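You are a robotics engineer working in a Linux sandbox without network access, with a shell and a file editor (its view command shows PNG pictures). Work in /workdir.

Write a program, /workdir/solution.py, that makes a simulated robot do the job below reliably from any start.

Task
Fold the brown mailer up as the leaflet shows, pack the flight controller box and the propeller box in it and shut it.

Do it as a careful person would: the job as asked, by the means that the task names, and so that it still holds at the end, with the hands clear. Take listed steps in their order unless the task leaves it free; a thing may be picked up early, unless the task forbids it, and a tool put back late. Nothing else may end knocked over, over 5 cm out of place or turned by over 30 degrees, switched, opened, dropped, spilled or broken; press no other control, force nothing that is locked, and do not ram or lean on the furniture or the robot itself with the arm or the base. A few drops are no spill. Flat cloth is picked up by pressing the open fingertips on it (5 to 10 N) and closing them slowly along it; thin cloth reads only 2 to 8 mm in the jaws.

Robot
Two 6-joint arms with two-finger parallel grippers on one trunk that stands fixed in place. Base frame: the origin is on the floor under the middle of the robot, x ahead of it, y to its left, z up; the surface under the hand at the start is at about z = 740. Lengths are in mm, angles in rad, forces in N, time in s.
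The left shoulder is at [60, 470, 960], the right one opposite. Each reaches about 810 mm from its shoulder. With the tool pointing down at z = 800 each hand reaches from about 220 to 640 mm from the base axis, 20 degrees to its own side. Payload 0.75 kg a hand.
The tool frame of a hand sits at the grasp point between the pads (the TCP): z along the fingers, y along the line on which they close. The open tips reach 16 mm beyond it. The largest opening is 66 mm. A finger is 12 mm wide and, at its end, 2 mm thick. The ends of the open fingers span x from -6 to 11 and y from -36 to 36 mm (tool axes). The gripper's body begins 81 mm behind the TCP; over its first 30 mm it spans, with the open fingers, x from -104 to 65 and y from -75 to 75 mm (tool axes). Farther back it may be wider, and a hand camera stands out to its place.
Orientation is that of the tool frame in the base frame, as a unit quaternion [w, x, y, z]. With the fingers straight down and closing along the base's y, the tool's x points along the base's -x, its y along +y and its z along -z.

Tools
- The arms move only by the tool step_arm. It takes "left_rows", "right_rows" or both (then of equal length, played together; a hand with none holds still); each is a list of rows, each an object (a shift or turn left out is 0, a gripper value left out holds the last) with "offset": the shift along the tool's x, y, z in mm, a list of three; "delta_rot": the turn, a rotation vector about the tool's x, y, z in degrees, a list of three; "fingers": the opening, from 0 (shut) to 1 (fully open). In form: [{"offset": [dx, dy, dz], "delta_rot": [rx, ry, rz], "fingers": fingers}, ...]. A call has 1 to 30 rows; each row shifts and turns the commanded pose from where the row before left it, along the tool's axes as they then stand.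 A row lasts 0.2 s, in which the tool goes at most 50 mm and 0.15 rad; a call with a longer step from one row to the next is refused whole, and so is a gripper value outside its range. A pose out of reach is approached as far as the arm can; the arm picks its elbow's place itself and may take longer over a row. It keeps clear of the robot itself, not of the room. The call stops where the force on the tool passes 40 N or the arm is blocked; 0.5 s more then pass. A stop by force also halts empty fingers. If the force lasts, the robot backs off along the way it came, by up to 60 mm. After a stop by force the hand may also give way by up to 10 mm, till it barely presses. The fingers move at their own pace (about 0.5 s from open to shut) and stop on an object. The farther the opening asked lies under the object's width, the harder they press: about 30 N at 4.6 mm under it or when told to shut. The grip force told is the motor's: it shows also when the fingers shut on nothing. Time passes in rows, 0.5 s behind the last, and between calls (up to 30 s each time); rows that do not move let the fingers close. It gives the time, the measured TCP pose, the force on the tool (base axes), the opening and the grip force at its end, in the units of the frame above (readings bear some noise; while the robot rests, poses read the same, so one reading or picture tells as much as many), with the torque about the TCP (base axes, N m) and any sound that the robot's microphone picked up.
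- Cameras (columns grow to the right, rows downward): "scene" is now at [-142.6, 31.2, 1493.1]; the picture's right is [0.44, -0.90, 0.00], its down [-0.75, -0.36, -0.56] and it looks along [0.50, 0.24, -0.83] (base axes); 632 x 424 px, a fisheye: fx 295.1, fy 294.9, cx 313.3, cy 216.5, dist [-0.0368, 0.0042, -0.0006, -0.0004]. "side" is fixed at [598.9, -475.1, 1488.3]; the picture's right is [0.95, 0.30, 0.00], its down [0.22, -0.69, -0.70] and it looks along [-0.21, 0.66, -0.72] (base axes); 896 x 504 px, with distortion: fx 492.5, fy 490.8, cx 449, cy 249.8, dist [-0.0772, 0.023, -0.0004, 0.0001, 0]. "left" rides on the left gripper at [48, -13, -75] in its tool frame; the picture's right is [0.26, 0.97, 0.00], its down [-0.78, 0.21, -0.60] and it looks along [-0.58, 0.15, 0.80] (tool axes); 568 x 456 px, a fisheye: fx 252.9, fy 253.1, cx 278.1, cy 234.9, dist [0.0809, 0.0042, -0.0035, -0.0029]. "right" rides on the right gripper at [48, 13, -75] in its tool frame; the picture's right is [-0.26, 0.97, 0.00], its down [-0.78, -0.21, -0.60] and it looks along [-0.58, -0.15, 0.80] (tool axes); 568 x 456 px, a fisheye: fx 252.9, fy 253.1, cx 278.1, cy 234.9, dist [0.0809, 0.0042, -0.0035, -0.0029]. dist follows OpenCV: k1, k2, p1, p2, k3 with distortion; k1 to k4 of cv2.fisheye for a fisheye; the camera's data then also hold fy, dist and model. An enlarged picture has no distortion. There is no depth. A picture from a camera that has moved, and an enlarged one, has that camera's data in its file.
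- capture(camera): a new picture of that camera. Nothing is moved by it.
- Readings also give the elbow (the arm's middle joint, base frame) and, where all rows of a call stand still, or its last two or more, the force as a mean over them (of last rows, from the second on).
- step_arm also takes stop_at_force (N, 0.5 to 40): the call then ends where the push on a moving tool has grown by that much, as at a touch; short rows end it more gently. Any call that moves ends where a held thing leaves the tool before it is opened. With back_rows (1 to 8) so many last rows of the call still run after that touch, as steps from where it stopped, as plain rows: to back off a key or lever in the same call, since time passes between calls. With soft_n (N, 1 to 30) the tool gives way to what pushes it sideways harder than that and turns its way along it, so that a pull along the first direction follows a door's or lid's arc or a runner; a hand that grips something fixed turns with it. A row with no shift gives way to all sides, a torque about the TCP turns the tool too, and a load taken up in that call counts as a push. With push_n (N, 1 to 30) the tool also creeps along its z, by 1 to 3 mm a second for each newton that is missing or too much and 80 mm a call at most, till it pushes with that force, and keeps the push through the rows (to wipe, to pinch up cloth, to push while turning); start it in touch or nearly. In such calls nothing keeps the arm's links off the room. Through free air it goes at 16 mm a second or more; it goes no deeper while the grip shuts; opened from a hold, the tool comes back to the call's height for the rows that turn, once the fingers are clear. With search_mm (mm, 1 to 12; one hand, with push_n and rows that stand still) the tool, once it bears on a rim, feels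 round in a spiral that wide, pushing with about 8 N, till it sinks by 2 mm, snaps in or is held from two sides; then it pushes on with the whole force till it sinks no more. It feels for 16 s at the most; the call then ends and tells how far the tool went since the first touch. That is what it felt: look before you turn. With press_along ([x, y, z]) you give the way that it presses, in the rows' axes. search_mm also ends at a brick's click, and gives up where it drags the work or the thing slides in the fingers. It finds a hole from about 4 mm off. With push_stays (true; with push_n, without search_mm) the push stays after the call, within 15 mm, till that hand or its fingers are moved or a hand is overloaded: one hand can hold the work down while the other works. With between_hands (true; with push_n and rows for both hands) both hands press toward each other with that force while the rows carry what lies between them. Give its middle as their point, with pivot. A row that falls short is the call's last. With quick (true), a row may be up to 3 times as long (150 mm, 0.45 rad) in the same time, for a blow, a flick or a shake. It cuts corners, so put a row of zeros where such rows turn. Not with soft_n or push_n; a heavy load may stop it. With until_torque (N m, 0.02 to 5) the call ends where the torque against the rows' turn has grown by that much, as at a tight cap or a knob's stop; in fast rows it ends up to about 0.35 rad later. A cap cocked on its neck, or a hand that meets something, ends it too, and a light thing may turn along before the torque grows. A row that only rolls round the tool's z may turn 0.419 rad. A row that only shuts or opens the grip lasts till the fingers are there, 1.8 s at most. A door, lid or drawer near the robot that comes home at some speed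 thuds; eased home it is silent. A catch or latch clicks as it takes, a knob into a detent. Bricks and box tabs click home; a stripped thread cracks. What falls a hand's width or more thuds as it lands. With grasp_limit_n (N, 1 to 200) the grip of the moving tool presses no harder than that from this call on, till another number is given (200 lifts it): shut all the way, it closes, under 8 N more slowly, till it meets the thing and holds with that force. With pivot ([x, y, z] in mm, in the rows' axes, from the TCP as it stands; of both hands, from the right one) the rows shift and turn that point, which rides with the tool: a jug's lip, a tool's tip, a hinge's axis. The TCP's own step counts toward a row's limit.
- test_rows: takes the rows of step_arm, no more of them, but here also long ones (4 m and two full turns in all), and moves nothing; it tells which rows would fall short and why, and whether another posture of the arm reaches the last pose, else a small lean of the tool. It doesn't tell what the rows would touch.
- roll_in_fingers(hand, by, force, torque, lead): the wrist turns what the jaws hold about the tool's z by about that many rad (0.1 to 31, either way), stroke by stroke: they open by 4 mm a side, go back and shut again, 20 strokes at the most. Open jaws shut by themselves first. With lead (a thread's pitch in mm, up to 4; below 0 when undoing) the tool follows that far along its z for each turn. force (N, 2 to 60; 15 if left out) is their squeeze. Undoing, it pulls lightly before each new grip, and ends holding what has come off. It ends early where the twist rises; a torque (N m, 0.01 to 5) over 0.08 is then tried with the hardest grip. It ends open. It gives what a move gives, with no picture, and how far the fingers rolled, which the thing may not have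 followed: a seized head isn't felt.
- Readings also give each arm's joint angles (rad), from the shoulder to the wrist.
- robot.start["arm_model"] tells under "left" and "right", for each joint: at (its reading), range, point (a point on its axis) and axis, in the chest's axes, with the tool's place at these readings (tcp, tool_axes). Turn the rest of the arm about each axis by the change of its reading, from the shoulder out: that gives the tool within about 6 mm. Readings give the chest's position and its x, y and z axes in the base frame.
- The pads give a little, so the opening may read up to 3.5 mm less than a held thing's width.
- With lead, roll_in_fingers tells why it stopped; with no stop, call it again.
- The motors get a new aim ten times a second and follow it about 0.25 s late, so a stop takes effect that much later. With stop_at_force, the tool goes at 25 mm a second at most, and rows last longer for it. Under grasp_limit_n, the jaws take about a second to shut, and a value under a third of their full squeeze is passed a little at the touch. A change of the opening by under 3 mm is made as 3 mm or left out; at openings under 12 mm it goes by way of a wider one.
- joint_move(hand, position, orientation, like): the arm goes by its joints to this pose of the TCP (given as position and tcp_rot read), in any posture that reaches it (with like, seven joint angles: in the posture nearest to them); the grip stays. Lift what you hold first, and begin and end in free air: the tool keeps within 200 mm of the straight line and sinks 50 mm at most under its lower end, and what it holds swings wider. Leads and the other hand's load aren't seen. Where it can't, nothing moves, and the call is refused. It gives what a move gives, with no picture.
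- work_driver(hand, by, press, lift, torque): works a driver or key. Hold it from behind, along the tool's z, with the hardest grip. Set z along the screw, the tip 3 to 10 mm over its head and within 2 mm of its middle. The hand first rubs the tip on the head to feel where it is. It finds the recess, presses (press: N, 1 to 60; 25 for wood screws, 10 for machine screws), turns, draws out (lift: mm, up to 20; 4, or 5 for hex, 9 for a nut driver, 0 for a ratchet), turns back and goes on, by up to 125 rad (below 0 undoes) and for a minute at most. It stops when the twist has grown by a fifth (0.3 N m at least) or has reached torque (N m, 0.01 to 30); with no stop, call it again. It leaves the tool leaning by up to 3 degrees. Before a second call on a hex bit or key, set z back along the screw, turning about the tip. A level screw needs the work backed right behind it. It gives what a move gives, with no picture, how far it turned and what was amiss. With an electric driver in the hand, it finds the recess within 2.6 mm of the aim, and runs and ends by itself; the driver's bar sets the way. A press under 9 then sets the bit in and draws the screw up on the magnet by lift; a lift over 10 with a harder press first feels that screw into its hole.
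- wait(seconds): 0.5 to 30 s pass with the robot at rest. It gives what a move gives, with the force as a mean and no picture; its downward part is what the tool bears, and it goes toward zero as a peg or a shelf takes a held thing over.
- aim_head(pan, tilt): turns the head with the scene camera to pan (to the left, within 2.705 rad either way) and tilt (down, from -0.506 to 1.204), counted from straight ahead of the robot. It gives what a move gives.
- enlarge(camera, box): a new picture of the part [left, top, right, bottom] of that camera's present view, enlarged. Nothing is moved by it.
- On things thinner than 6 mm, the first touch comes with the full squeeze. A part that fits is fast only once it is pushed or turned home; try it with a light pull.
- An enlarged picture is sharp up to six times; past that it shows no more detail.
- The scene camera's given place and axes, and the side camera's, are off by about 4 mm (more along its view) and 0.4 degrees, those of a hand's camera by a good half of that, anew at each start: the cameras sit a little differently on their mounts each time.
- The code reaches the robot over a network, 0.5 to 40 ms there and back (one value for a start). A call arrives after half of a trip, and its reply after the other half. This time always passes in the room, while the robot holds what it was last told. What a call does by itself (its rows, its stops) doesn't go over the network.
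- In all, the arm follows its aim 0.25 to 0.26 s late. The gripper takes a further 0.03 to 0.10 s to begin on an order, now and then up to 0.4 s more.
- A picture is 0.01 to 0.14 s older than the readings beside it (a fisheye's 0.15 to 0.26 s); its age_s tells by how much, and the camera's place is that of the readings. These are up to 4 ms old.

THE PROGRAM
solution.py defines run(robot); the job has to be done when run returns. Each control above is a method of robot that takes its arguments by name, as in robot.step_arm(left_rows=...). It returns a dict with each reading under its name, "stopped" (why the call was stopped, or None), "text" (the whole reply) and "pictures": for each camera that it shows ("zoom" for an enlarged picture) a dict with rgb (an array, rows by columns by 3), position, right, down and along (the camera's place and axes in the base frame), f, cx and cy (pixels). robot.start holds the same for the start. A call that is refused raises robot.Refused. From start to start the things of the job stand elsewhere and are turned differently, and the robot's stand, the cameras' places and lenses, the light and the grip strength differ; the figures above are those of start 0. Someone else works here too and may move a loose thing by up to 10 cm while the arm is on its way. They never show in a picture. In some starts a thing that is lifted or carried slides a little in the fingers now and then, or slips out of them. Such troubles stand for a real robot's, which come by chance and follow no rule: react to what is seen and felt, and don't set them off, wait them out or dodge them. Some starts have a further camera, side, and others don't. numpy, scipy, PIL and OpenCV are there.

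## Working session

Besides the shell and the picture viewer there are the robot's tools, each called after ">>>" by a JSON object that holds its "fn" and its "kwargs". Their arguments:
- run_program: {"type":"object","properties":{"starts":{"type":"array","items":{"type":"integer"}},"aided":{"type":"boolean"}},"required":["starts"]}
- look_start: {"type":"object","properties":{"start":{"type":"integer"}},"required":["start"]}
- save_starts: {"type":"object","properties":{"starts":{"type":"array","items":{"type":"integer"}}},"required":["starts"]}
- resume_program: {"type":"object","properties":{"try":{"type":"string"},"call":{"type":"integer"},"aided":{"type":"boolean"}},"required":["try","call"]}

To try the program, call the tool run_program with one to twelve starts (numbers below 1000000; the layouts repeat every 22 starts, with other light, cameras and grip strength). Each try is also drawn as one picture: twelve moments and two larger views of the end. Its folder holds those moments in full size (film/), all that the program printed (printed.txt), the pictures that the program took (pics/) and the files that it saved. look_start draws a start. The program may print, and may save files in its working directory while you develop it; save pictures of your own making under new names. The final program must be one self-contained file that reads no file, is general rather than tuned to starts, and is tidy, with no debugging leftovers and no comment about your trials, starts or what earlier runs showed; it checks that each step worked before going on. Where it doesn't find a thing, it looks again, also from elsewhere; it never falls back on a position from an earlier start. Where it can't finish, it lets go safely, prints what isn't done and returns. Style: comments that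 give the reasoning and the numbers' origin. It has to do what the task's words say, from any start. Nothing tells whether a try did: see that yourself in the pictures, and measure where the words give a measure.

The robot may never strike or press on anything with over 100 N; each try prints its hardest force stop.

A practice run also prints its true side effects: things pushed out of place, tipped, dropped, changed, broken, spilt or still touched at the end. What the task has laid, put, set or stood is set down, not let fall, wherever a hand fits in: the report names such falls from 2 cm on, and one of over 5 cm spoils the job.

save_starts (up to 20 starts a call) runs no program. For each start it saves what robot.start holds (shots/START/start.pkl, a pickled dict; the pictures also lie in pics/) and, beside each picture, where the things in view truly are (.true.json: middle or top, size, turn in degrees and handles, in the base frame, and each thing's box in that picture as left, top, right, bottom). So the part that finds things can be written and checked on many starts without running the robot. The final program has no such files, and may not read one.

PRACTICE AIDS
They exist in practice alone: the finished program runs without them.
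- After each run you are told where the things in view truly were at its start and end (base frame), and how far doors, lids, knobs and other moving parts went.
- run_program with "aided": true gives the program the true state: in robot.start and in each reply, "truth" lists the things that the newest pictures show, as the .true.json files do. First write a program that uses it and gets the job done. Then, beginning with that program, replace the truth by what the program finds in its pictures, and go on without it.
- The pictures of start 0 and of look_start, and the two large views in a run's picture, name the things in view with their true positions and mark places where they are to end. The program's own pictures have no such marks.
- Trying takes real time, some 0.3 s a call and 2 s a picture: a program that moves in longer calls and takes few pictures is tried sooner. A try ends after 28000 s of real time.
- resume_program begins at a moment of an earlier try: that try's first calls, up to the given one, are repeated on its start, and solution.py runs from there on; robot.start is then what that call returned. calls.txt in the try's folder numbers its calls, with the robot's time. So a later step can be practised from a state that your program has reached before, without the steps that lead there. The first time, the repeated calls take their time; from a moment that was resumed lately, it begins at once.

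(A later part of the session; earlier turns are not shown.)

>>> {"fn": "run_program", "kwargs": {"starts": [300,301,302,303,304,305,306,307,308,309,310,311], "aided": true}}

```text
start 300: the program ran to its end; ended at 709 s after 338 calls; force stops 0; side effects: none; picture: runs/060_start300/film.png
truly, at the start (base frame, mm): brown mailer middle [329.0, 149.0, 741.0], turned -62.0 degrees; flight controller box middle [305.0, -109.0, 749.0], turned 17.0 degrees; brown mailer inside top [333.0, 151.0, 743.0], turned -62.0 degrees; propeller box middle [367.0, 506.0, 749.0], turned -17.0 degrees; brown mailer right front ear middle [308.0, 7.0, 741.0], turned to -0.0 degrees (shut 90.0, open 0.0); brown mailer right outer wall middle [389.0, 39.0, 741.0], turned to -0.0 degrees (shut 90.0, open 0.0); brown mailer front wall middle [252.0, 107.0, 741.0], turned to 0.0 degrees (shut 90.0, open 0.0); brown mailer right wall top middle [405.0, 9.0, 741.0], turned to 0.0 degrees (shut 90.0, open 0.0); brown mailer right inner wall middle [422.0, -22.0, 741.0], turned to 0.0 degrees (shut 90.0, open 0.0); brown mailer right back ear middle [460.0, 89.0, 741.0], turned to 0.0 degrees (shut 90.0, open 0.0); small blue pack middle [248.0, -193.0, 749.0], turned -88.0 degrees; small white pack middle [328.0, -193.0, 749.0], turned -86.0 degrees; brown mailer back wall middle [407.0, 191.0, 741.0], turned to -0.0 degrees (shut 90.0, open 0.0); brown mailer left front ear middle [198.0, 209.0, 741.0], turned to -0.0 degrees (shut 90.0, open 0.0); brown mailer left lid wing middle [433.0, 325.0, 741.0], turned to 0.0 degrees (shut 90.0, open 0.0); small red pack middle [248.0, -245.0, 749.0], turned -87.0 degrees
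truly, at the end (base frame, mm): brown mailer middle [365.0, 88.0, 741.0], turned -90.0 degrees; flight controller box middle [556.0, -137.0, 749.0], turned 178.0 degrees; brown mailer inside top [369.0, 88.0, 743.0], turned -90.0 degrees; propeller box middle [395.0, 505.0, 749.0], turned 55.0 degrees; small white pack middle [328.0, -193.0, 749.0], turned -86.0 degrees; brown mailer right lid wing middle [444.0, -18.0, 855.0], turned to 0.3 degrees (shut 90.0, open 0.0); brown mailer left lid wing middle [444.0, 193.0, 855.0], turned to 2.8 degrees (shut 90.0, open 0.0); brown mailer left wall top middle [366.0, 178.0, 805.0], turned to 80.0 degrees (shut 90.0, open 0.0); brown mailer right wall top middle [365.0, -3.0, 805.0], turned to 80.8 degrees (shut 90.0, open 0.0); small blue pack middle [328.0, -245.0, 749.0], turned -92.0 degrees; brown mailer left outer wall middle [366.0, 181.0, 773.0], turned to 89.6 degrees (shut 90.0, open 0.0); brown mailer right outer wall middle [365.0, -6.0, 773.0], turned to 89.6 degrees (shut 90.0, open 0.0); brown mailer left inner wall middle [366.0, 174.0, 775.0], turned to 99.2 degrees (shut 90.0, open 0.0); brown mailer left front ear middle [334.0, 178.0, 772.0], turned to 89.5 degrees (shut 90.0, open 0.0); brown mailer left back ear middle [397.0, 178.0, 771.0], turned to 89.5 degrees (shut 90.0, open 0.0); brown mailer right inner wall middle [365.0, 1.0, 775.0], turned to 98.5 degrees (shut 90.0, open 0.0)
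truly, parts that move: brown mailer right front ear turns from 90 (shut) to 0 (open) degrees: -0 at the start, -42.4 to 172 on the way, 89.5 at the end; brown mailer right outer wall turns from 90 (shut) to 0 (open) degrees: -0 at the start, -0.1 to 90.4 on the way, 89.6 at the end; brown mailer front wall turns from 90 (shut) to 0 (open) degrees: 0 at the start, 0 to 150.4 on the way, 89.4 at the end; brown mailer right wall top turns from 90 (shut) to 0 (open) degrees: 0 at the start, 0 to 98.9 on the way, 80.8 at the end; brown mailer right inner wall turns from 90 (shut) to 0 (open) degrees: 0 at the start, -0.1 to 111.6 on the way, 98.5 at the end; brown mailer right back ear turns from 90 (shut) to 0 (open) degrees: 0 at the start, -70.3 to 167.5 on the way, 89.5 at the end; brown mailer back wall turns from 90 (shut) to 0 (open) degrees: -0 at the start, -0.1 to 158.6 on the way, 90.6 at the end; brown mailer left front ear turns from 90 (shut) to 0 (open) degrees: -0 at the start, -35.5 to 172 on the way, 89.5 at the end

start 301: the program ran to its end; ended at 719 s after 340 calls; force stops 0; side effects: none; picture: runs/060_start301/film.png
truly, at the start (base frame, mm): brown mailer middle [373.0, 161.0, 741.0], turned -71.0 degrees; flight controller box middle [300.0, -116.0, 749.0], turned -42.0 degrees; brown mailer inside top [376.0, 163.0, 743.0], turned -71.0 degrees; propeller box middle [361.0, 454.0, 749.0], turned -14.0 degrees; brown mailer right front ear middle [328.0, 24.0, 741.0], turned to -0.0 degrees (shut 90.0, open 0.0); brown mailer front wall middle [290.0, 133.0, 741.0], turned to 0.0 degrees (shut 90.0, open 0.0); brown mailer right outer wall middle [413.0, 43.0, 741.0], turned to -0.0 degrees (shut 90.0, open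 0.0); brown mailer right wall top middle [424.0, 10.0, 741.0], turned to 0.0 degrees (shut 90.0, open 0.0); brown mailer right inner wall middle [436.0, -22.0, 741.0], turned to 0.0 degrees (shut 90.0, open 0.0); brown mailer left back ear middle [417.0, 298.0, 741.0], turned to 0.0 degrees (shut 90.0, open 0.0); brown mailer left inner wall middle [309.0, 345.0, 741.0], turned to 0.0 degrees (shut 90.0, open 0.0); brown mailer left wall top middle [321.0, 312.0, 741.0], turned to 0.0 degrees (shut 90.0, open 0.0); brown mailer left lid wing middle [504.0, 318.0, 741.0], turned to 0.0 degrees (shut 90.0, open 0.0); brown mailer left outer wall middle [332.0, 280.0, 741.0], turned to -0.0 degrees (shut 90.0, open 0.0); brown mailer left front ear middle [253.0, 242.0, 741.0], turned to -0.0 degrees (shut 90.0, open 0.0); brown mailer right back ear middle [492.0, 81.0, 741.0], turned to 0.0 degrees (shut 90.0, open 0.0)
truly, at the end (base frame, mm): brown mailer middle [375.0, 88.0, 741.0], turned -90.0 degrees; flight controller box middle [566.0, -129.0, 749.0], turned 180.0 degrees; brown mailer inside top [379.0, 88.0, 743.0], turned -90.0 degrees; propeller box middle [390.0, 497.0, 749.0], turned 58.0 degrees; small white pack middle [378.0, -193.0, 749.0], turned -86.0 degrees; brown mailer right lid wing middle [449.0, -18.0, 857.0], turned to 0.2 degrees (shut 90.0, open 0.0); brown mailer left lid wing middle [449.0, 193.0, 858.0], turned to 2.9 degrees (shut 90.0, open 0.0); small blue pack middle [298.0, -193.0, 749.0], turned -88.0 degrees; small blue pack middle [378.0, -245.0, 749.0], turned -92.0 degrees; brown mailer right wall top middle [375.0, -2.0, 805.0], turned to 80.8 degrees (shut 90.0, open 0.0); brown mailer left wall top middle [375.0, 178.0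, 805.0], turned to 79.4 degrees (shut 90.0, open 0.0); brown mailer right outer wall middle [375.0, -6.0, 773.0], turned to 89.6 degrees (shut 90.0, open 0.0); brown mailer left outer wall middle [375.0, 181.0, 773.0], turned to 89.6 degrees (shut 90.0, open 0.0); small red pack middle [298.0, -245.0, 749.0], turned -87.0 degrees; brown mailer left inner wall middle [375.0, 174.0, 775.0], turned to 99.8 degrees (shut 90.0, open 0.0); brown mailer right inner wall middle [375.0, 1.0, 775.0], turned to 98.5 degrees (shut 90.0, open 0.0)
truly, parts that move: brown mailer right front ear turns from 90 (shut) to 0 (open) degrees: -0 at the start, -42.4 to 172 on the way, 89.5 at the end; brown mailer front wall turns from 90 (shut) to 0 (open) degrees: 0 at the start, 0 to 150.4 on the way, 89.4 at the end; brown mailer right outer wall turns from 90 (shut) to 0 (open) degrees: -0 at the start, -0.1 to 90.5 on the way, 89.6 at the end; brown mailer right wall top turns from 90 (shut) to 0 (open) degrees: 0 at the start, -0.3 to 98.9 on the way, 80.8 at the end; brown mailer right inner wall turns from 90 (shut) to 0 (open) degrees: 0 at the start, 0 to 109 on the way, 98.5 at the end; brown mailer left back ear turns from 90 (shut) to 0 (open) degrees: 0 at the start, -29.5 to 172 on the way, 89.5 at the end; brown mailer left inner wall turns from 90 (shut) to 0 (open) degrees: 0 at the start, -0.2 to 111.9 on the way, 99.8 at the end; brown mailer left wall top turns from 90 (shut) to 0 (open) degrees: 0 at the start, 0 to 90.1 on the way, 79.4 at the end

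start 302: the program ran to its end; ended at 704 s after 333 calls; force stops 0; side effects: none; picture: runs/060_start302/film.png
truly, at the start (base frame, mm): brown mailer middle [372.0, 79.0, 741.0], turned -61.0 degrees; flight controller box middle [295.0, -166.0, 749.0], turned -104.0 degrees; brown mailer inside top [375.0, 81.0, 743.0], turned -61.0 degrees; propeller box middle [341.0, 465.0, 749.0], turned 19.0 degrees; brown mailer right front ear middle [352.0, -64.0, 741.0], turned to -0.0 degrees (shut 90.0, open 0.0); brown mailer right outer wall middle [433.0, -30.0, 741.0], turned to -0.0 degrees (shut 90.0, open 0.0); brown mailer front wall middle [295.0, 36.0, 741.0], turned to 0.0 degrees (shut 90.0, open 0.0); brown mailer right wall top middle [450.0, -60.0, 741.0], turned to 0.0 degrees (shut 90.0, open 0.0); brown mailer right inner wall middle [466.0, -90.0, 741.0], turned to 0.0 degrees (shut 90.0, open 0.0); brown mailer right back ear middle [503.0, 21.0, 741.0], turned to 0.0 degrees (shut 90.0, open 0.0); brown mailer back wall middle [448.0, 122.0, 741.0], turned to -0.0 degrees (shut 90.0, open 0.0); brown mailer left front ear middle [240.0, 137.0, 741.0], turned to -0.0 degrees (shut 90.0, open 0.0); small white pack middle [378.0, -243.0, 749.0], turned -86.0 degrees; small blue pack middle [298.0, -243.0, 749.0], turned -88.0 degrees; brown mailer left outer wall middle [310.0, 188.0, 741.0], turned to -0.0 degrees (shut 90.0, open 0.0); brown mailer left inner wall middle [277.0, 248.0, 741.0], turned to 0.0 degrees (shut 90.0, open 0.0)
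truly, at the end (base frame, mm): brown mailer middle [360.0, 90.0, 741.0], turned -92.0 degrees; flight controller box middle [549.0, -139.0, 749.0], turned -179.0 degrees; brown mailer inside top [364.0, 90.0, 743.0], turned -92.0 degrees; propeller box middle [396.0, 507.0, 749.0], turned 59.0 degrees; brown mailer left lid wing middle [446.0, 192.0, 854.0], turned to 6.3 degrees (shut 90.0, open 0.0); brown mailer right lid wing middle [441.0, -18.0, 853.0], turned to 0.3 degrees (shut 90.0, open 0.0); brown mailer left wall top middle [363.0, 180.0, 805.0], turned to 80.2 degrees (shut 90.0, open 0.0); brown mailer right wall top middle [356.0, 0.0, 805.0], turned to 80.8 degrees (shut 90.0, open 0.0); small white pack middle [378.0, -243.0, 749.0], turned -86.0 degrees; small blue pack middle [298.0, -243.0, 749.0], turned -88.0 degrees; brown mailer left outer wall middle [363.0, 183.0, 773.0], turned to 89.6 degrees (shut 90.0, open 0.0); brown mailer right outer wall middle [356.0, -4.0, 773.0], turned to 89.6 degrees (shut 90.0, open 0.0); brown mailer left inner wall middle [362.0, 176.0, 775.0], turned to 99.1 degrees (shut 90.0, open 0.0); brown mailer left back ear middle [394.0, 179.0, 772.0], turned to 89.5 degrees (shut 90.0, open 0.0); brown mailer right inner wall middle [357.0, 4.0, 775.0], turned to 98.5 degrees (shut 90.0, open 0.0); brown mailer left front ear middle [331.0, 181.0, 772.0], turned to 89.5 degrees (shut 90.0, open 0.0)
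truly, parts that move: brown mailer right front ear turns from 90 (shut) to 0 (open) degrees: -0 at the start, -39.8 to 172 on the way, 89.5 at the end; brown mailer right outer wall turns from 90 (shut) to 0 (open) degrees: -0 at the start, -0.1 to 90.5 on the way, 89.6 at the end; brown mailer front wall turns from 90 (shut) to 0 (open) degrees: 0 at the start, 0 to 149.8 on the way, 88.5 at the end; brown mailer right wall top turns from 90 (shut) to 0 (open) degrees: 0 at the start, 0 to 99 on the way, 80.8 at the end; brown mailer right inner wall turns from 90 (shut) to 0 (open) degrees: 0 at the start, -0.1 to 107.2 on the way, 98.5 at the end; brown mailer right back ear turns from 90 (shut) to 0 (open) degrees: 0 at the start, -73.6 to 170.6 on the way, 89.5 at the end; brown mailer back wall turns from 90 (shut) to 0 (open) degrees: -0 at the start, -0.1 to 159.6 on the way, 89 at the end; brown mailer left front ear turns from 90 (shut) to 0 (open) degrees: -0 at the start, -37.3 to 172 on the way, 89.5 at the end

start 303: the program ran to its end; ended at 931 s after 443 calls; force stops 3, the hardest at 42 N; side effects: none; picture: runs/060_start303/film.png
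truly, at the start (base frame, mm): brown mailer middle [360.0, 110.0, 741.0], turned -112.0 degrees; flight controller box middle [398.0, -146.0, 749.0], turned 117.0 degrees; brown mailer inside top [363.0, 109.0, 743.0], turned -112.0 degrees; propeller box middle [283.0, 364.0, 749.0], turned -66.0 degrees; brown mailer right wall top middle [300.0, -38.0, 741.0], turned to 0.0 degrees (shut 90.0, open 0.0); brown mailer right inner wall middle [287.0, -70.0, 741.0], turned to 0.0 degrees (shut 90.0, open 0.0); brown mailer right back ear middle [397.0, -29.0, 741.0], turned to 0.0 degrees (shut 90.0, open 0.0); brown mailer right outer wall middle [313.0, -6.0, 741.0], turned to -0.0 degrees (shut 90.0, open 0.0); brown mailer right lid wing middle [483.0, -53.0, 741.0], turned to 0.0 degrees (shut 90.0, open 0.0); brown mailer left inner wall middle [432.0, 290.0, 741.0], turned to 0.0 degrees (shut 90.0, open 0.0); brown mailer right front ear middle [236.0, 36.0, 741.0], turned to -0.0 degrees (shut 90.0, open 0.0); brown mailer left wall top middle [419.0, 259.0, 741.0], turned to 0.0 degrees (shut 90.0, open 0.0); brown mailer back wall middle [441.0, 77.0, 741.0], turned to -0.0 degrees (shut 90.0, open 0.0); small white pack middle [378.0, -243.0, 749.0], turned -86.0 degrees; small blue pack middle [298.0, -243.0, 749.0], turned -88.0 degrees; brown mailer left front ear middle [322.0, 249.0, 741.0], turned to -0.0 degrees (shut 90.0, open 0.0)
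truly, at the end (base frame, mm): brown mailer middle [349.0, 71.0, 741.0], turned -95.0 degrees; flight controller box middle [555.0, -142.0, 749.0], turned -180.0 degrees; brown mailer inside top [353.0, 70.0, 743.0], turned -95.0 degrees; propeller box middle [396.0, 508.0, 749.0], turned -124.0 degrees; small red pack middle [298.0, -295.0, 749.0], turned -87.0 degrees; small white pack middle [298.0, -347.0, 749.0], turned -94.0 degrees; small blue pack middle [378.0, -295.0, 749.0], turned -92.0 degrees; small red pack middle [378.0, -347.0, 749.0], turned -93.0 degrees; small blue pack middle [298.0, -243.0, 749.0], turned -88.0 degrees; small white pack middle [378.0, -243.0, 749.0], turned -86.0 degrees; pack caddy middle [501.0, -295.0, 745.0], turned -90.0 degrees; brown mailer right wall top middle [338.0, -70.0, 787.0], turned to 18.5 degrees (shut 90.0, open 0.0); brown mailer right lid wing middle [424.0, -40.0, 853.0], turned to 11.2 degrees (shut 90.0, open 0.0); brown mailer right inner wall middle [340.0, -46.0, 773.0], turned to 151.8 degrees (shut 90.0, open 0.0); brown mailer right outer wall middle [340.0, -46.0, 763.0], turned to 42.7 degrees (shut 90.0, open 0.0); brown mailer left lid wing middle [443.0, 169.0, 851.0], turned to 2.0 degrees (shut 90.0, open 0.0)
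truly, parts that move: brown mailer right wall top turns from 90 (shut) to 0 (open) degrees: 0 at the start, -11.5 to 25.9 on the way, 18.5 at the end; brown mailer right inner wall turns from 90 (shut) to 0 (open) degrees: 0 at the start, -0.1 to 154.6 on the way, 151.8 at the end; brown mailer right back ear turns from 90 (shut) to 0 (open) degrees: 0 at the start, -71.6 to 168.1 on the way, 99.4 at the end; brown mailer right outer wall turns from 90 (shut) to 0 (open) degrees: -0 at the start, -7.9 to 88.7 on the way, 42.7 at the end; brown mailer right lid wing turns from 90 (shut) to 0 (open) degrees: 0 at the start, 0 to 11.3 on the way, 11.2 at the end; brown mailer left inner wall turns from 90 (shut) to 0 (open) degrees: 0 at the start, 0 to 106.9 on the way, 97.9 at the end; brown mailer right front ear turns from 90 (shut) to 0 (open) degrees: -0 at the start, -40.8 to 172 on the way, 98.5 at the end; brown mailer left wall top turns from 90 (shut) to 0 (open) degrees: 0 at the start, 0 to 97.7 on the way, 81.4 at the end
raising the front wall: stopped in row 4 (left hand): the force on the tool passed its limit at 40 N (the readings are from after the stop); the commanded pose is now the measured one
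locking the right side wall: stopped in row 11 (right hand): the force on the tool passed its limit at 42 N (the readings are from after the stop); the commanded pose is now the measured one
locking the right side wall: stopped in row 8 (right hand): the arm was blocked (hand on something outside); the commanded pose is now the measured one
locking the right side wall: stopped in row 11 (right hand): the force on the tool passed its limit at 41 N (the readings are from after the stop); the commanded pose is now the measured one

start 304: the program ran to its end; ended at 712 s after 340 calls; force stops 0; side effects: none; picture: runs/060_start304/film.png
truly, at the start (base frame, mm): brown mailer middle [399.0, 131.0, 741.0], turned -45.0 degrees; flight controller box middle [331.0, -158.0, 749.0], turned -141.0 degrees; brown mailer inside top [402.0, 134.0, 743.0], turned -45.0 degrees; propeller box middle [350.0, 441.0, 749.0], turned -125.0 degrees; brown mailer front wall middle [338.0, 69.0, 741.0], turned to 0.0 degrees (shut 90.0, open 0.0); brown mailer right front ear middle [420.0, -11.0, 741.0], turned to -0.0 degrees (shut 90.0, open 0.0); brown mailer left front ear middle [257.0, 151.0, 741.0], turned to -0.0 degrees (shut 90.0, open 0.0); brown mailer right outer wall middle [488.0, 43.0, 741.0], turned to -0.0 degrees (shut 90.0, open 0.0); brown mailer left outer wall middle [310.0, 219.0, 741.0], turned to -0.0 degrees (shut 90.0, open 0.0); brown mailer right wall top middle [513.0, 19.0, 741.0], turned to 0.0 degrees (shut 90.0, open 0.0); small blue pack middle [298.0, -243.0, 749.0], turned -88.0 degrees; small white pack middle [378.0, -243.0, 749.0], turned -86.0 degrees; brown mailer right inner wall middle [537.0, -5.0,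 741.0], turned to 0.0 degrees (shut 90.0, open 0.0); brown mailer left wall top middle [286.0, 244.0, 741.0], turned to 0.0 degrees (shut 90.0, open 0.0); brown mailer left back ear middle [379.0, 274.0, 741.0], turned to 0.0 degrees (shut 90.0, open 0.0); brown mailer back wall middle [461.0, 194.0, 741.0], turned to -0.0 degrees (shut 90.0, open 0.0)
truly, at the end (base frame, mm): brown mailer middle [366.0, 89.0, 741.0], turned -91.0 degrees; flight controller box middle [549.0, -131.0, 749.0], turned -178.0 degrees; brown mailer inside top [370.0, 89.0, 743.0], turned -91.0 degrees; propeller box middle [388.0, 505.0, 749.0], turned -123.0 degrees; brown mailer right lid wing middle [444.0, -18.0, 855.0], turned to 0.3 degrees (shut 90.0, open 0.0); brown mailer left lid wing middle [450.0, 192.0, 854.0], turned to -5.7 degrees (shut 90.0, open 0.0); small white pack middle [378.0, -243.0, 749.0], turned -86.0 degrees; brown mailer left wall top middle [367.0, 179.0, 805.0], turned to 82.2 degrees (shut 90.0, open 0.0); brown mailer right wall top middle [364.0, -1.0, 805.0], turned to 80.6 degrees (shut 90.0, open 0.0); small blue pack middle [298.0, -243.0, 749.0], turned -88.0 degrees; brown mailer right outer wall middle [364.0, -5.0, 773.0], turned to 89.6 degrees (shut 90.0, open 0.0); brown mailer left outer wall middle [368.0, 182.0, 773.0], turned to 89.6 degrees (shut 90.0, open 0.0); brown mailer right inner wall middle [364.0, 2.0, 775.0], turned to 98.6 degrees (shut 90.0, open 0.0); brown mailer left inner wall middle [367.0, 175.0, 774.0], turned to 97.0 degrees (shut 90.0, open 0.0); brown mailer right back ear middle [395.0, -2.0, 772.0], turned to 89.5 degrees (shut 90.0, open 0.0); brown mailer left front ear middle [335.0, 179.0, 772.0], turned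 to 89.5 degrees (shut 90.0, open 0.0)
truly, parts that move: brown mailer front wall turns from 90 (shut) to 0 (open) degrees: 0 at the start, 0 to 149.2 on the way, 88.9 at the end; brown mailer right front ear turns from 90 (shut) to 0 (open) degrees: -0 at the start, -37.4 to 172 on the way, 89.5 at the end; brown mailer left front ear turns from 90 (shut) to 0 (open) degrees: -0 at the start, -37.6 to 172 on the way, 89.5 at the end; brown mailer right outer wall turns from 90 (shut) to 0 (open) degrees: -0 at the start, -0.1 to 90.4 on the way, 89.6 at the end; brown mailer left outer wall turns from 90 (shut) to 0 (open) degrees: -0 at the start, -3.6 to 90.5 on the way, 89.6 at the end; brown mailer right wall top turns from 90 (shut) to 0 (open) degrees: 0 at the start, 0 to 98 on the way, 80.6 at the end; brown mailer right inner wall turns from 90 (shut) to 0 (open) degrees: 0 at the start, -0.1 to 110 on the way, 98.6 at the end; brown mailer left wall top turns from 90 (shut) to 0 (open) degrees: 0 at the start, 0 to 98.2 on the way, 82.2 at the end

start 305: the program ran to its end; ended at 652 s after 310 calls; force stops 0; side effects: none; picture: runs/060_start305/film.png
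truly, at the start (base frame, mm): brown mailer middle [328.0, 109.0, 741.0], turned -121.0 degrees; flight controller box middle [388.0, -170.0, 749.0], turned -22.0 degrees; brown mailer inside top [331.0, 107.0, 743.0], turned -121.0 degrees; propeller box middle [324.0, 376.0, 749.0], turned -22.0 degrees; brown mailer left front ear middle [313.0, 252.0, 741.0], turned to -0.0 degrees (shut 90.0, open 0.0); brown mailer left outer wall middle [392.0, 216.0, 741.0], turned to -0.0 degrees (shut 90.0, open 0.0); brown mailer left wall top middle [410.0, 246.0, 741.0], turned to 0.0 degrees (shut 90.0, open 0.0); brown mailer left inner wall middle [428.0, 276.0, 741.0], turned to 0.0 degrees (shut 90.0, open 0.0); brown mailer right wall top middle [245.0, -28.0, 741.0], turned to 0.0 degrees (shut 90.0, open 0.0); brown mailer front wall middle [252.0, 154.0, 741.0], turned to 0.0 degrees (shut 90.0, open 0.0); brown mailer right outer wall middle [263.0, 2.0, 741.0], turned to -0.0 degrees (shut 90.0, open 0.0); brown mailer right inner wall middle [228.0, -57.0, 741.0], turned to 0.0 degrees (shut 90.0, open 0.0); brown mailer right back ear middle [343.0, -34.0, 741.0], turned to 0.0 degrees (shut 90.0, open 0.0); brown mailer left back ear middle [461.0, 163.0, 741.0], turned to 0.0 degrees (shut 90.0, open 0.0); brown mailer right front ear middle [194.0, 55.0, 741.0], turned to -0.0 degrees (shut 90.0, open 0.0); brown mailer right lid wing middle [423.0, -71.0, 741.0], turned to 0.0 degrees (shut 90.0, open 0.0)
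truly, at the end (base frame, mm): brown mailer middle [355.0, 84.0, 741.0], turned -93.0 degrees; flight controller box middle [543.0, -143.0, 749.0], turned 0.0 degrees; brown mailer inside top [359.0, 83.0, 743.0], turned -93.0 degrees; propeller box middle [394.0, 500.0, 749.0], turned -124.0 degrees; brown mailer right lid wing middle [431.0, -25.0, 854.0], turned to 0.3 degrees (shut 90.0, open 0.0); brown mailer left lid wing middle [439.0, 185.0, 854.0], turned to 2.8 degrees (shut 90.0, open 0.0); small white pack middle [328.0, -243.0, 749.0], turned -86.0 degrees; brown mailer left wall top middle [359.0, 174.0, 805.0], turned to 81.8 degrees (shut 90.0, open 0.0); brown mailer right wall top middle [351.0, -6.0, 805.0], turned to 80.8 degrees (shut 90.0, open 0.0); brown mailer left outer wall middle [359.0, 177.0, 773.0], turned to 89.6 degrees (shut 90.0, open 0.0); brown mailer right outer wall middle [351.0, -10.0, 773.0], turned to 89.6 degrees (shut 90.0, open 0.0); brown mailer left inner wall middle [359.0, 170.0, 774.0], turned to 97.5 degrees (shut 90.0, open 0.0); brown mailer left front ear middle [327.0, 175.0, 772.0], turned to 89.5 degrees (shut 90.0, open 0.0); brown mailer right inner wall middle [351.0, -3.0, 775.0], turned to 98.4 degrees (shut 90.0, open 0.0); brown mailer right back ear middle [382.0, -8.0, 771.0], turned to 89.5 degrees (shut 90.0, open 0.0); brown mailer left back ear middle [390.0, 172.0, 771.0], turned to 89.5 degrees (shut 90.0, open 0.0)
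truly, parts that move: brown mailer left front ear turns from 90 (shut) to 0 (open) degrees: -0 at the start, -38.7 to 172 on the way, 89.5 at the end; brown mailer left outer wall turns from 90 (shut) to 0 (open) degrees: -0 at the start, -2.9 to 90 on the way, 89.6 at the end; brown mailer left wall top turns from 90 (shut) to 0 (open) degrees: 0 at the start, -0.4 to 97.9 on the way, 81.8 at the end; brown mailer left inner wall turns from 90 (shut) to 0 (open) degrees: 0 at the start, 0 to 110.8 on the way, 97.5 at the end; brown mailer right wall top turns from 90 (shut) to 0 (open) degrees: 0 at the start, 0 to 97.9 on the way, 80.8 at the end; brown mailer front wall turns from 90 (shut) to 0 (open) degrees: 0 at the start, 0 to 149.6 on the way, 89.3 at the end; brown mailer right outer wall turns from 90 (shut) to 0 (open) degrees: -0 at the start, -0.1 to 90.4 on the way, 89.6 at the end; brown mailer right inner wall turns from 90 (shut) to 0 (open) degrees: 0 at the start, 0 to 108.2 on the way, 98.4 at the end

start 306: the program ran to its end; ended at 774 s after 363 calls; force stops 0; side effects: none; picture: runs/060_start306/film.png
truly, at the start (base frame, mm): brown mailer middle [407.0, 248.0, 741.0], turned -168.0 degrees; flight controller box middle [350.0, -111.0, 749.0], turned -147.0 degrees; brown mailer inside top [407.0, 244.0, 743.0], turned -168.0 degrees; propeller box middle [356.0, 465.0, 749.0], turned -125.0 degrees; brown mailer right lid wing middle [341.0, 55.0, 741.0], turned to 0.0 degrees (shut 90.0, open 0.0); brown mailer right back ear middle [313.0, 139.0, 741.0], turned to 0.0 degrees (shut 90.0, open 0.0); brown mailer lid middle [444.0, 78.0, 741.0], turned to -0.0 degrees (shut 90.0, open 0.0); brown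 mailer front wall middle [388.0, 334.0, 741.0], turned to 0.0 degrees (shut 90.0, open 0.0); brown mailer tuck flap middle [462.0, -3.0, 741.0], turned to -0.0 degrees (shut 90.0, open 0.0); brown mailer right wall top middle [250.0, 214.0, 741.0], turned to 0.0 degrees (shut 90.0, open 0.0); brown mailer right inner wall middle [217.0, 207.0, 741.0], turned to 0.0 degrees (shut 90.0, open 0.0); brown mailer right outer wall middle [284.0, 221.0, 741.0], turned to -0.0 degrees (shut 90.0, open 0.0); brown mailer back wall middle [426.0, 162.0, 741.0], turned to -0.0 degrees (shut 90.0, open 0.0); brown mailer right front ear middle [276.0, 308.0, 741.0], turned to -0.0 degrees (shut 90.0, open 0.0); brown mailer left front ear middle [500.0, 358.0, 741.0], turned to -0.0 degrees (shut 90.0, open 0.0); brown mailer left outer wall middle [529.0, 275.0, 741.0], turned to -0.0 degrees (shut 90.0, open 0.0)
truly, at the end (base frame, mm): brown mailer middle [363.0, 86.0, 741.0], turned -91.0 degrees; flight controller box middle [564.0, -130.0, 749.0], turned 179.0 degrees; brown mailer inside top [367.0, 86.0, 743.0], turned -91.0 degrees; propeller box middle [399.0, 505.0, 749.0], turned -123.0 degrees; brown mailer right lid wing middle [441.0, -20.0, 854.0], turned to 0.3 degrees (shut 90.0, open 0.0); brown mailer left lid wing middle [443.0, 191.0, 855.0], turned to 2.6 degrees (shut 90.0, open 0.0); brown mailer left wall top middle [364.0, 177.0, 805.0], turned to 81.4 degrees (shut 90.0, open 0.0); brown mailer right wall top middle [362.0, -4.0, 805.0], turned to 80.6 degrees (shut 90.0, open 0.0); small white pack middle [328.0, -243.0, 749.0], turned -86.0 degrees; brown mailer left outer wall middle [364.0, 180.0, 773.0], turned to 89.6 degrees (shut 90.0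, open 0.0); brown mailer right outer wall middle [362.0, -7.0, 773.0], turned to 89.6 degrees (shut 90.0, open 0.0); brown mailer left inner wall middle [364.0, 173.0, 775.0], turned to 97.9 degrees (shut 90.0, open 0.0); brown mailer left front ear middle [332.0, 177.0, 772.0], turned to 89.5 degrees (shut 90.0, open 0.0); brown mailer left back ear middle [395.0, 176.0, 771.0], turned to 89.5 degrees (shut 90.0, open 0.0); brown mailer right inner wall middle [362.0, 0.0, 775.0], turned to 98.7 degrees (shut 90.0, open 0.0); brown mailer right back ear middle [393.0, -4.0, 771.0], turned to 89.5 degrees (shut 90.0, open 0.0)
truly, parts that move: brown mailer right lid wing turns from 90 (shut) to 0 (open) degrees: 0 at the start, 0 to 0.4 on the way, 0.3 at the end; brown mailer right back ear turns from 90 (shut) to 0 (open) degrees: 0 at the start, -72.1 to 172 on the way, 89.5 at the end; brown mailer lid turns from 90 (shut) to 0 (open) degrees: -0 at the start, -56.2 to 7.2 on the way, -26.2 at the end; brown mailer front wall turns from 90 (shut) to 0 (open) degrees: 0 at the start, 0 to 150.2 on the way, 89.4 at the end; brown mailer tuck flap turns from 90 (shut) to 0 (open) degrees: -0 at the start, -0 to 0.4 on the way, 0.3 at the end; brown mailer right wall top turns from 90 (shut) to 0 (open) degrees: 0 at the start, 0 to 97.9 on the way, 80.6 at the end; brown mailer right inner wall turns from 90 (shut) to 0 (open) degrees: 0 at the start, -0.1 to 110.9 on the way, 98.7 at the end; brown mailer right outer wall turns from 90 (shut) to 0 (open) degrees: -0 at the start, -0.1 to 90.5 on the way, 89.6 at the end

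start 307: the program ran to its end; ended at 713 s after 327 calls; force stops 0; side effects: none; picture: runs/060_start307/film.png
truly, at the start (base frame, mm): brown mailer middle [344.0, 130.0, 741.0], turned -83.0 degrees; flight controller box middle [377.0, -171.0, 749.0], turned -123.0 degrees; brown mailer inside top [348.0, 130.0, 743.0], turned -83.0 degrees; propeller box middle [488.0, 363.0, 749.0], turned 87.0 degrees; brown mailer right inner wall middle [367.0, -63.0, 741.0], turned to 0.0 degrees (shut 90.0, open 0.0); brown mailer right wall top middle [363.0, -29.0, 741.0], turned to 0.0 degrees (shut 90.0, open 0.0); brown mailer right outer wall middle [359.0, 6.0, 741.0], turned to -0.0 degrees (shut 90.0, open 0.0); brown mailer right front ear middle [272.0, 5.0, 741.0], turned to -0.0 degrees (shut 90.0, open 0.0); brown mailer right back ear middle [444.0, 26.0, 741.0], turned to 0.0 degrees (shut 90.0, open 0.0); brown mailer left back ear middle [417.0, 254.0, 741.0], turned to 0.0 degrees (shut 90.0, open 0.0); brown mailer left inner wall middle [321.0, 322.0, 741.0], turned to 0.0 degrees (shut 90.0, open 0.0); brown mailer left lid wing middle [505.0, 255.0, 741.0], turned to 0.0 degrees (shut 90.0, open 0.0); brown mailer left wall top middle [325.0, 288.0, 741.0], turned to 0.0 degrees (shut 90.0, open 0.0); brown mailer left outer wall middle [329.0, 254.0, 741.0], turned to -0.0 degrees (shut 90.0, open 0.0); small white pack middle [328.0, -243.0, 749.0], turned -86.0 degrees; brown mailer front wall middle [257.0, 119.0, 741.0], turned to 0.0 degrees (shut 90.0, open 0.0)
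truly, at the end (base frame, mm): brown mailer middle [363.0, 89.0, 741.0], turned -91.0 degrees; flight controller box middle [564.0, -133.0, 749.0], turned 176.0 degrees; brown mailer inside top [367.0, 89.0, 743.0], turned -91.0 degrees; propeller box middle [405.0, 503.0, 749.0], turned 55.0 degrees; brown mailer right lid wing middle [441.0, -18.0, 854.0], turned to 0.3 degrees (shut 90.0, open 0.0); brown mailer left lid wing middle [445.0, 192.0, 855.0], turned to 5.7 degrees (shut 90.0, open 0.0); brown mailer left wall top middle [365.0, 179.0, 805.0], turned to 80.6 degrees (shut 90.0, open 0.0); brown mailer right wall top middle [361.0, -1.0, 805.0], turned to 80.2 degrees (shut 90.0, open 0.0); small white pack middle [328.0, -243.0, 749.0], turned -86.0 degrees; brown mailer left outer wall middle [366.0, 183.0, 773.0], turned to 89.6 degrees (shut 90.0, open 0.0); brown mailer right outer wall middle [361.0, -4.0, 773.0], turned to 89.6 degrees (shut 90.0, open 0.0); brown mailer left inner wall middle [365.0, 175.0, 775.0], turned to 98.6 degrees (shut 90.0, open 0.0); brown mailer left front ear middle [334.0, 180.0, 772.0], turned to 89.5 degrees (shut 90.0, open 0.0); brown mailer left back ear middle [396.0, 178.0, 771.0], turned to 89.5 degrees (shut 90.0, open 0.0); brown mailer right inner wall middle [361.0, 3.0, 775.0], turned to 99.0 degrees (shut 90.0, open 0.0); brown mailer right back ear middle [392.0, -2.0, 771.0], turned to 89.5 degrees (shut 90.0, open 0.0)
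truly, parts that move: brown mailer right inner wall turns from 90 (shut) to 0 (open) degrees: 0 at the start, -0.1 to 111.1 on the way, 99 at the end; brown mailer right wall top turns from 90 (shut) to 0 (open) degrees: 0 at the start, 0 to 97.9 on the way, 80.2 at the end; brown mailer right outer wall turns from 90 (shut) to 0 (open) degrees: -0 at the start, -0.1 to 90.5 on the way, 89.6 at the end; brown mailer right front ear turns from 90 (shut) to 0 (open) degrees: -0 at the start, -38.2 to 172 on the way, 89.5 at the end; brown mailer right back ear turns from 90 (shut) to 0 (open) degrees: 0 at the start, -74.6 to 172 on the way, 89.5 at the end; brown mailer left back ear turns from 90 (shut) to 0 (open) degrees: 0 at the start, -74.6 to 166.7 on the way, 89.5 at the end; brown mailer left inner wall turns from 90 (shut) to 0 (open) degrees: 0 at the start, 0 to 111.2 on the way, 98.6 at the end; brown mailer left lid wing turns from 90 (shut) to 0 (open) degrees: 0 at the start, -3.8 to 25.5 on the way, 5.7 at the end

start 308: the program ran to its end; ended at 637 s after 296 calls; force stops 0; side effects: none; picture: runs/060_start308/film.png
truly, at the start (base frame, mm): brown mailer middle [330.0, 68.0, 741.0], turned -88.0 degrees; flight controller box middle [538.0, -115.0, 749.0], turned 69.0 degrees; brown mailer inside top [334.0, 69.0, 743.0], turned -88.0 degrees; propeller box middle [361.0, 431.0, 749.0], turned -167.0 degrees; brown mailer left inner wall middle [321.0, 262.0, 741.0], turned to 0.0 degrees (shut 90.0, open 0.0); brown mailer right wall top middle [336.0, -91.0, 741.0], turned to 0.0 degrees (shut 90.0, open 0.0); brown mailer right outer wall middle [335.0, -56.0, 741.0], turned to -0.0 degrees (shut 90.0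, open 0.0); brown mailer left wall top middle [323.0, 228.0, 741.0], turned to 0.0 degrees (shut 90.0, open 0.0); brown mailer left back ear middle [411.0, 187.0, 741.0], turned to 0.0 degrees (shut 90.0, open 0.0); brown mailer right inner wall middle [338.0, -126.0, 741.0], turned to 0.0 degrees (shut 90.0, open 0.0); brown mailer right back ear middle [421.0, -43.0, 741.0], turned to 0.0 degrees (shut 90.0, open 0.0); brown mailer left outer wall middle [324.0, 193.0, 741.0], turned to -0.0 degrees (shut 90.0, open 0.0); brown mailer right front ear middle [248.0, -50.0, 741.0], turned to -0.0 degrees (shut 90.0, open 0.0); brown mailer left lid wing middle [500.0, 181.0, 741.0], turned to 0.0 degrees (shut 90.0, open 0.0); small white pack middle [378.0, -243.0, 749.0], turned -86.0 degrees; small blue pack middle [298.0, -243.0, 749.0], turned -88.0 degrees
truly, at the end (base frame, mm): brown mailer middle [369.0, 87.0, 741.0], turned -92.0 degrees; flight controller box middle [552.0, -138.0, 749.0], turned 1.0 degrees; brown mailer inside top [373.0, 86.0, 743.0], turned -92.0 degrees; propeller box middle [396.0, 505.0, 749.0], turned -124.0 degrees; brown mailer left lid wing middle [449.0, 189.0, 856.0], turned to 2.0 degrees (shut 90.0, open 0.0); brown mailer right lid wing middle [443.0, -21.0, 856.0], turned to 0.3 degrees (shut 90.0, open 0.0); brown mailer left wall top middle [372.0, 177.0, 805.0], turned to 80.9 degrees (shut 90.0, open 0.0); small white pack middle [378.0, -243.0, 749.0], turned -86.0 degrees; brown mailer right wall top middle [367.0, -4.0, 805.0], turned to 81.2 degrees (shut 90.0, open 0.0); brown mailer left outer wall middle [372.0, 180.0, 773.0], turned to 89.6 degrees (shut 90.0, open 0.0); small blue pack middle [298.0,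 -243.0, 749.0], turned -88.0 degrees; brown mailer left inner wall middle [372.0, 173.0, 775.0], turned to 98.3 degrees (shut 90.0, open 0.0); brown mailer right outer wall middle [366.0, -7.0, 773.0], turned to 89.6 degrees (shut 90.0, open 0.0); brown mailer left front ear middle [340.0, 178.0, 772.0], turned to 89.5 degrees (shut 90.0, open 0.0); brown mailer left back ear middle [404.0, 176.0, 772.0], turned to 89.5 degrees (shut 90.0, open 0.0); brown mailer right inner wall middle [367.0, 0.0, 775.0], turned to 98.1 degrees (shut 90.0, open 0.0)
truly, parts that move: brown mailer left inner wall turns from 90 (shut) to 0 (open) degrees: 0 at the start, 0 to 107 on the way, 98.3 at the end; brown mailer right wall top turns from 90 (shut) to 0 (open) degrees: 0 at the start, 0 to 98.8 on the way, 81.2 at the end; brown mailer right outer wall turns from 90 (shut) to 0 (open) degrees: -0 at the start, -0.1 to 90.5 on the way, 89.6 at the end; brown mailer left wall top turns from 90 (shut) to 0 (open) degrees: 0 at the start, -0.1 to 98.7 on the way, 80.9 at the end; brown mailer left back ear turns from 90 (shut) to 0 (open) degrees: 0 at the start, -47.4 to 172 on the way, 89.5 at the end; brown mailer right inner wall turns from 90 (shut) to 0 (open) degrees: 0 at the start, 0 to 102.6 on the way, 98.1 at the end; brown mailer right back ear turns from 90 (shut) to 0 (open) degrees: 0 at the start, -47.4 to 172 on the way, 89.5 at the end; brown mailer left outer wall turns from 90 (shut) to 0 (open) degrees: -0 at the start, -3.1 to 90.5 on the way, 89.6 at the end

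start 309: the program ran to its end; ended at 876 s after 433 calls; force stops 1, the hardest at 40 N; side effects: none; picture: runs/060_start309/film.png
truly, at the start (base frame, mm): brown mailer middle [405.0, 91.0, 741.0], turned -28.0 degrees; flight controller box middle [396.0, -130.0, 749.0], turned 136.0 degrees; brown mailer inside top [407.0, 95.0, 743.0], turned -28.0 degrees; propeller box middle [309.0, 434.0, 749.0], turned 49.0 degrees; brown mailer left lid wing middle [393.0, 295.0, 741.0], turned to 0.0 degrees (shut 90.0, open 0.0); brown mailer left back ear middle [344.0, 221.0, 741.0], turned to 0.0 degrees (shut 90.0, open 0.0); brown mailer front wall middle [365.0, 14.0, 741.0], turned to 0.0 degrees (shut 90.0, open 0.0); brown mailer lid middle [486.0, 246.0, 741.0], turned to -0.0 degrees (shut 90.0, open 0.0); brown mailer tuck flap middle [525.0, 319.0, 741.0], turned to -0.0 degrees (shut 90.0, open 0.0); brown mailer right front ear middle [467.0, -39.0, 741.0], turned to -0.0 degrees (shut 90.0, open 0.0); brown mailer back wall middle [446.0, 169.0, 741.0], turned to -0.0 degrees (shut 90.0, open 0.0); brown mailer left wall top middle [264.0, 165.0, 741.0], turned to 0.0 degrees (shut 90.0, open 0.0); brown mailer left outer wall middle [295.0, 149.0, 741.0], turned to -0.0 degrees (shut 90.0, open 0.0); brown mailer left front ear middle [263.0, 68.0, 741.0], turned to -0.0 degrees (shut 90.0, open 0.0); brown mailer left inner wall middle [233.0, 181.0, 741.0], turned to 0.0 degrees (shut 90.0, open 0.0); brown mailer right outer wall middle [516.0, 33.0, 741.0], turned to -0.0 degrees (shut 90.0, open 0.0)
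truly, at the end (base frame, mm): brown mailer middle [363.0, 91.0, 741.0], turned -92.0 degrees; flight controller box middle [551.0, -136.0, 749.0], turned -178.0 degrees; brown mailer inside top [367.0, 91.0, 743.0], turned -92.0 degrees; propeller box middle [394.0, 508.0, 749.0], turned 57.0 degrees; brown mailer right lid wing middle [437.0, -16.0, 857.0], turned to 0.2 degrees (shut 90.0, open 0.0); brown mailer left lid wing middle [444.0, 194.0, 856.0], turned to -2.9 degrees (shut 90.0, open 0.0); brown mailer left wall top middle [366.0, 181.0, 805.0], turned to 81.9 degrees (shut 90.0, open 0.0); brown mailer right wall top middle [361.0, 1.0, 805.0], turned to 80.8 degrees (shut 90.0, open 0.0); small white pack middle [328.0, -243.0, 749.0], turned -86.0 degrees; brown mailer left outer wall middle [366.0, 184.0, 773.0], turned to 89.6 degrees (shut 90.0, open 0.0); brown mailer right outer wall middle [361.0, -3.0, 773.0], turned to 89.6 degrees (shut 90.0, open 0.0); brown mailer left inner wall middle [366.0, 177.0, 774.0], turned to 97.4 degrees (shut 90.0, open 0.0); brown mailer left front ear middle [334.0, 182.0, 772.0], turned to 89.5 degrees (shut 90.0, open 0.0); brown mailer left back ear middle [398.0, 180.0, 772.0], turned to 89.5 degrees (shut 90.0, open 0.0); brown mailer right back ear middle [393.0, 0.0, 772.0], turned to 89.5 degrees (shut 90.0, open 0.0); brown mailer right inner wall middle [361.0, 5.0, 775.0], turned to 98.4 degrees (shut 90.0, open 0.0)
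truly, parts that move: brown mailer left lid wing turns from 90 (shut) to 0 (open) degrees: 0 at the start, -17.8 to 51.2 on the way, -2.9 at the end; brown mailer left back ear turns from 90 (shut) to 0 (open) degrees: 0 at the start, -43.5 to 172 on the way, 89.5 at the end; brown mailer front wall turns from 90 (shut) to 0 (open) degrees: 0 at the start, 0 to 150.3 on the way, 88.9 at the end; brown mailer lid turns from 90 (shut) to 0 (open) degrees: -0 at the start, -44.2 to 7.2 on the way, -18.8 at the end; brown mailer tuck flap turns from 90 (shut) to 0 (open) degrees: -0 at the start, -0 to 0.1 on the way, 0 at the end; brown mailer right front ear turns from 90 (shut) to 0 (open) degrees: -0 at the start, -42.1 to 172 on the way, 89.5 at the end; brown mailer back wall turns from 90 (shut) to 0 (open) degrees: -0 at the start, -0.1 to 150.9 on the way, 88.7 at the end; brown mailer left wall top turns from 90 (shut) to 0 (open) degrees: 0 at the start, 0 to 98.7 on the way, 81.9 at the end
raising the front wall: stopped in row 8 (left hand): the force on the tool passed its limit at 40 N (the readings are from after the stop); the commanded pose is now the measured one

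start 310: the program ran to its end; ended at 830 s after 408 calls; force stops 0; side effects: none; picture: runs/060_start310/film.png
truly, at the start (base frame, mm): brown mailer middle [376.0, 186.0, 741.0], turned -94.0 degrees; flight controller box middle [406.0, -139.0, 749.0], turned 172.0 degrees; brown mailer inside top [380.0, 186.0, 743.0], turned -94.0 degrees; propeller box middle [543.0, 394.0, 749.0], turned -69.0 degrees; brown mailer left inner wall middle [391.0, 380.0, 741.0], turned to 0.0 degrees (shut 90.0, open 0.0); brown mailer left wall top middle [388.0, 346.0, 741.0], turned to 0.0 degrees (shut 90.0, open 0.0); brown mailer left outer wall middle [385.0, 311.0, 741.0], turned to -0.0 degrees (shut 90.0, open 0.0); brown mailer left front ear middle [298.0, 308.0, 741.0], turned to -0.0 degrees (shut 90.0, open 0.0); brown mailer left back ear middle [471.0, 294.0, 741.0], turned to 0.0 degrees (shut 90.0, open 0.0); brown mailer right inner wall middle [361.0, -7.0, 741.0], turned to 0.0 degrees (shut 90.0, open 0.0); brown mailer right wall top middle [363.0, 27.0, 741.0], turned to 0.0 degrees (shut 90.0, open 0.0); brown mailer right front ear middle [280.0, 79.0, 741.0], turned to -0.0 degrees (shut 90.0, open 0.0); brown mailer right outer wall middle [366.0, 62.0, 741.0], turned to -0.0 degrees (shut 90.0, open 0.0); brown mailer front wall middle [288.0, 193.0, 741.0], turned to 0.0 degrees (shut 90.0, open 0.0); brown mailer left lid wing middle [558.0, 278.0, 741.0], turned to 0.0 degrees (shut 90.0, open 0.0); brown mailer back wall middle [464.0, 180.0, 741.0], turned to -0.0 degrees (shut 90.0, open 0.0)
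truly, at the end (base frame, mm): brown mailer middle [364.0, 91.0, 741.0], turned -92.0 degrees; flight controller box middle [555.0, -133.0, 749.0], turned 180.0 degrees; brown mailer inside top [368.0, 91.0, 743.0], turned -92.0 degrees; propeller box middle [402.0, 504.0, 749.0], turned -125.0 degrees; brown mailer right lid wing middle [442.0, -16.0, 854.0], turned to 0.3 degrees (shut 90.0, open 0.0); brown mailer left lid wing middle [447.0, 194.0, 854.0], turned to 2.6 degrees (shut 90.0, open 0.0); brown mailer left wall top middle [367.0, 181.0, 805.0], turned to 81.3 degrees (shut 90.0, open 0.0); brown mailer right wall top middle [362.0, 1.0, 805.0], turned to 79.8 degrees (shut 90.0, open 0.0); small white pack middle [378.0, -243.0, 749.0], turned -86.0 degrees; brown mailer left outer wall middle [367.0, 185.0, 773.0], turned to 89.6 degrees (shut 90.0, open 0.0); small blue pack middle [298.0, -243.0, 749.0], turned -88.0 degrees; brown mailer right outer wall middle [362.0, -2.0, 773.0], turned to 89.6 degrees (shut 90.0, open 0.0); brown mailer left inner wall middle [367.0, 178.0, 775.0], turned to 98.0 degrees (shut 90.0, open 0.0); brown mailer left front ear middle [335.0, 182.0, 772.0], turned to 89.5 degrees (shut 90.0, open 0.0); brown mailer left back ear middle [398.0, 180.0, 771.0], turned to 89.5 degrees (shut 90.0, open 0.0); brown mailer right inner wall middle [362.0, 5.0, 775.0], turned to 99.4 degrees (shut 90.0, open 0.0)
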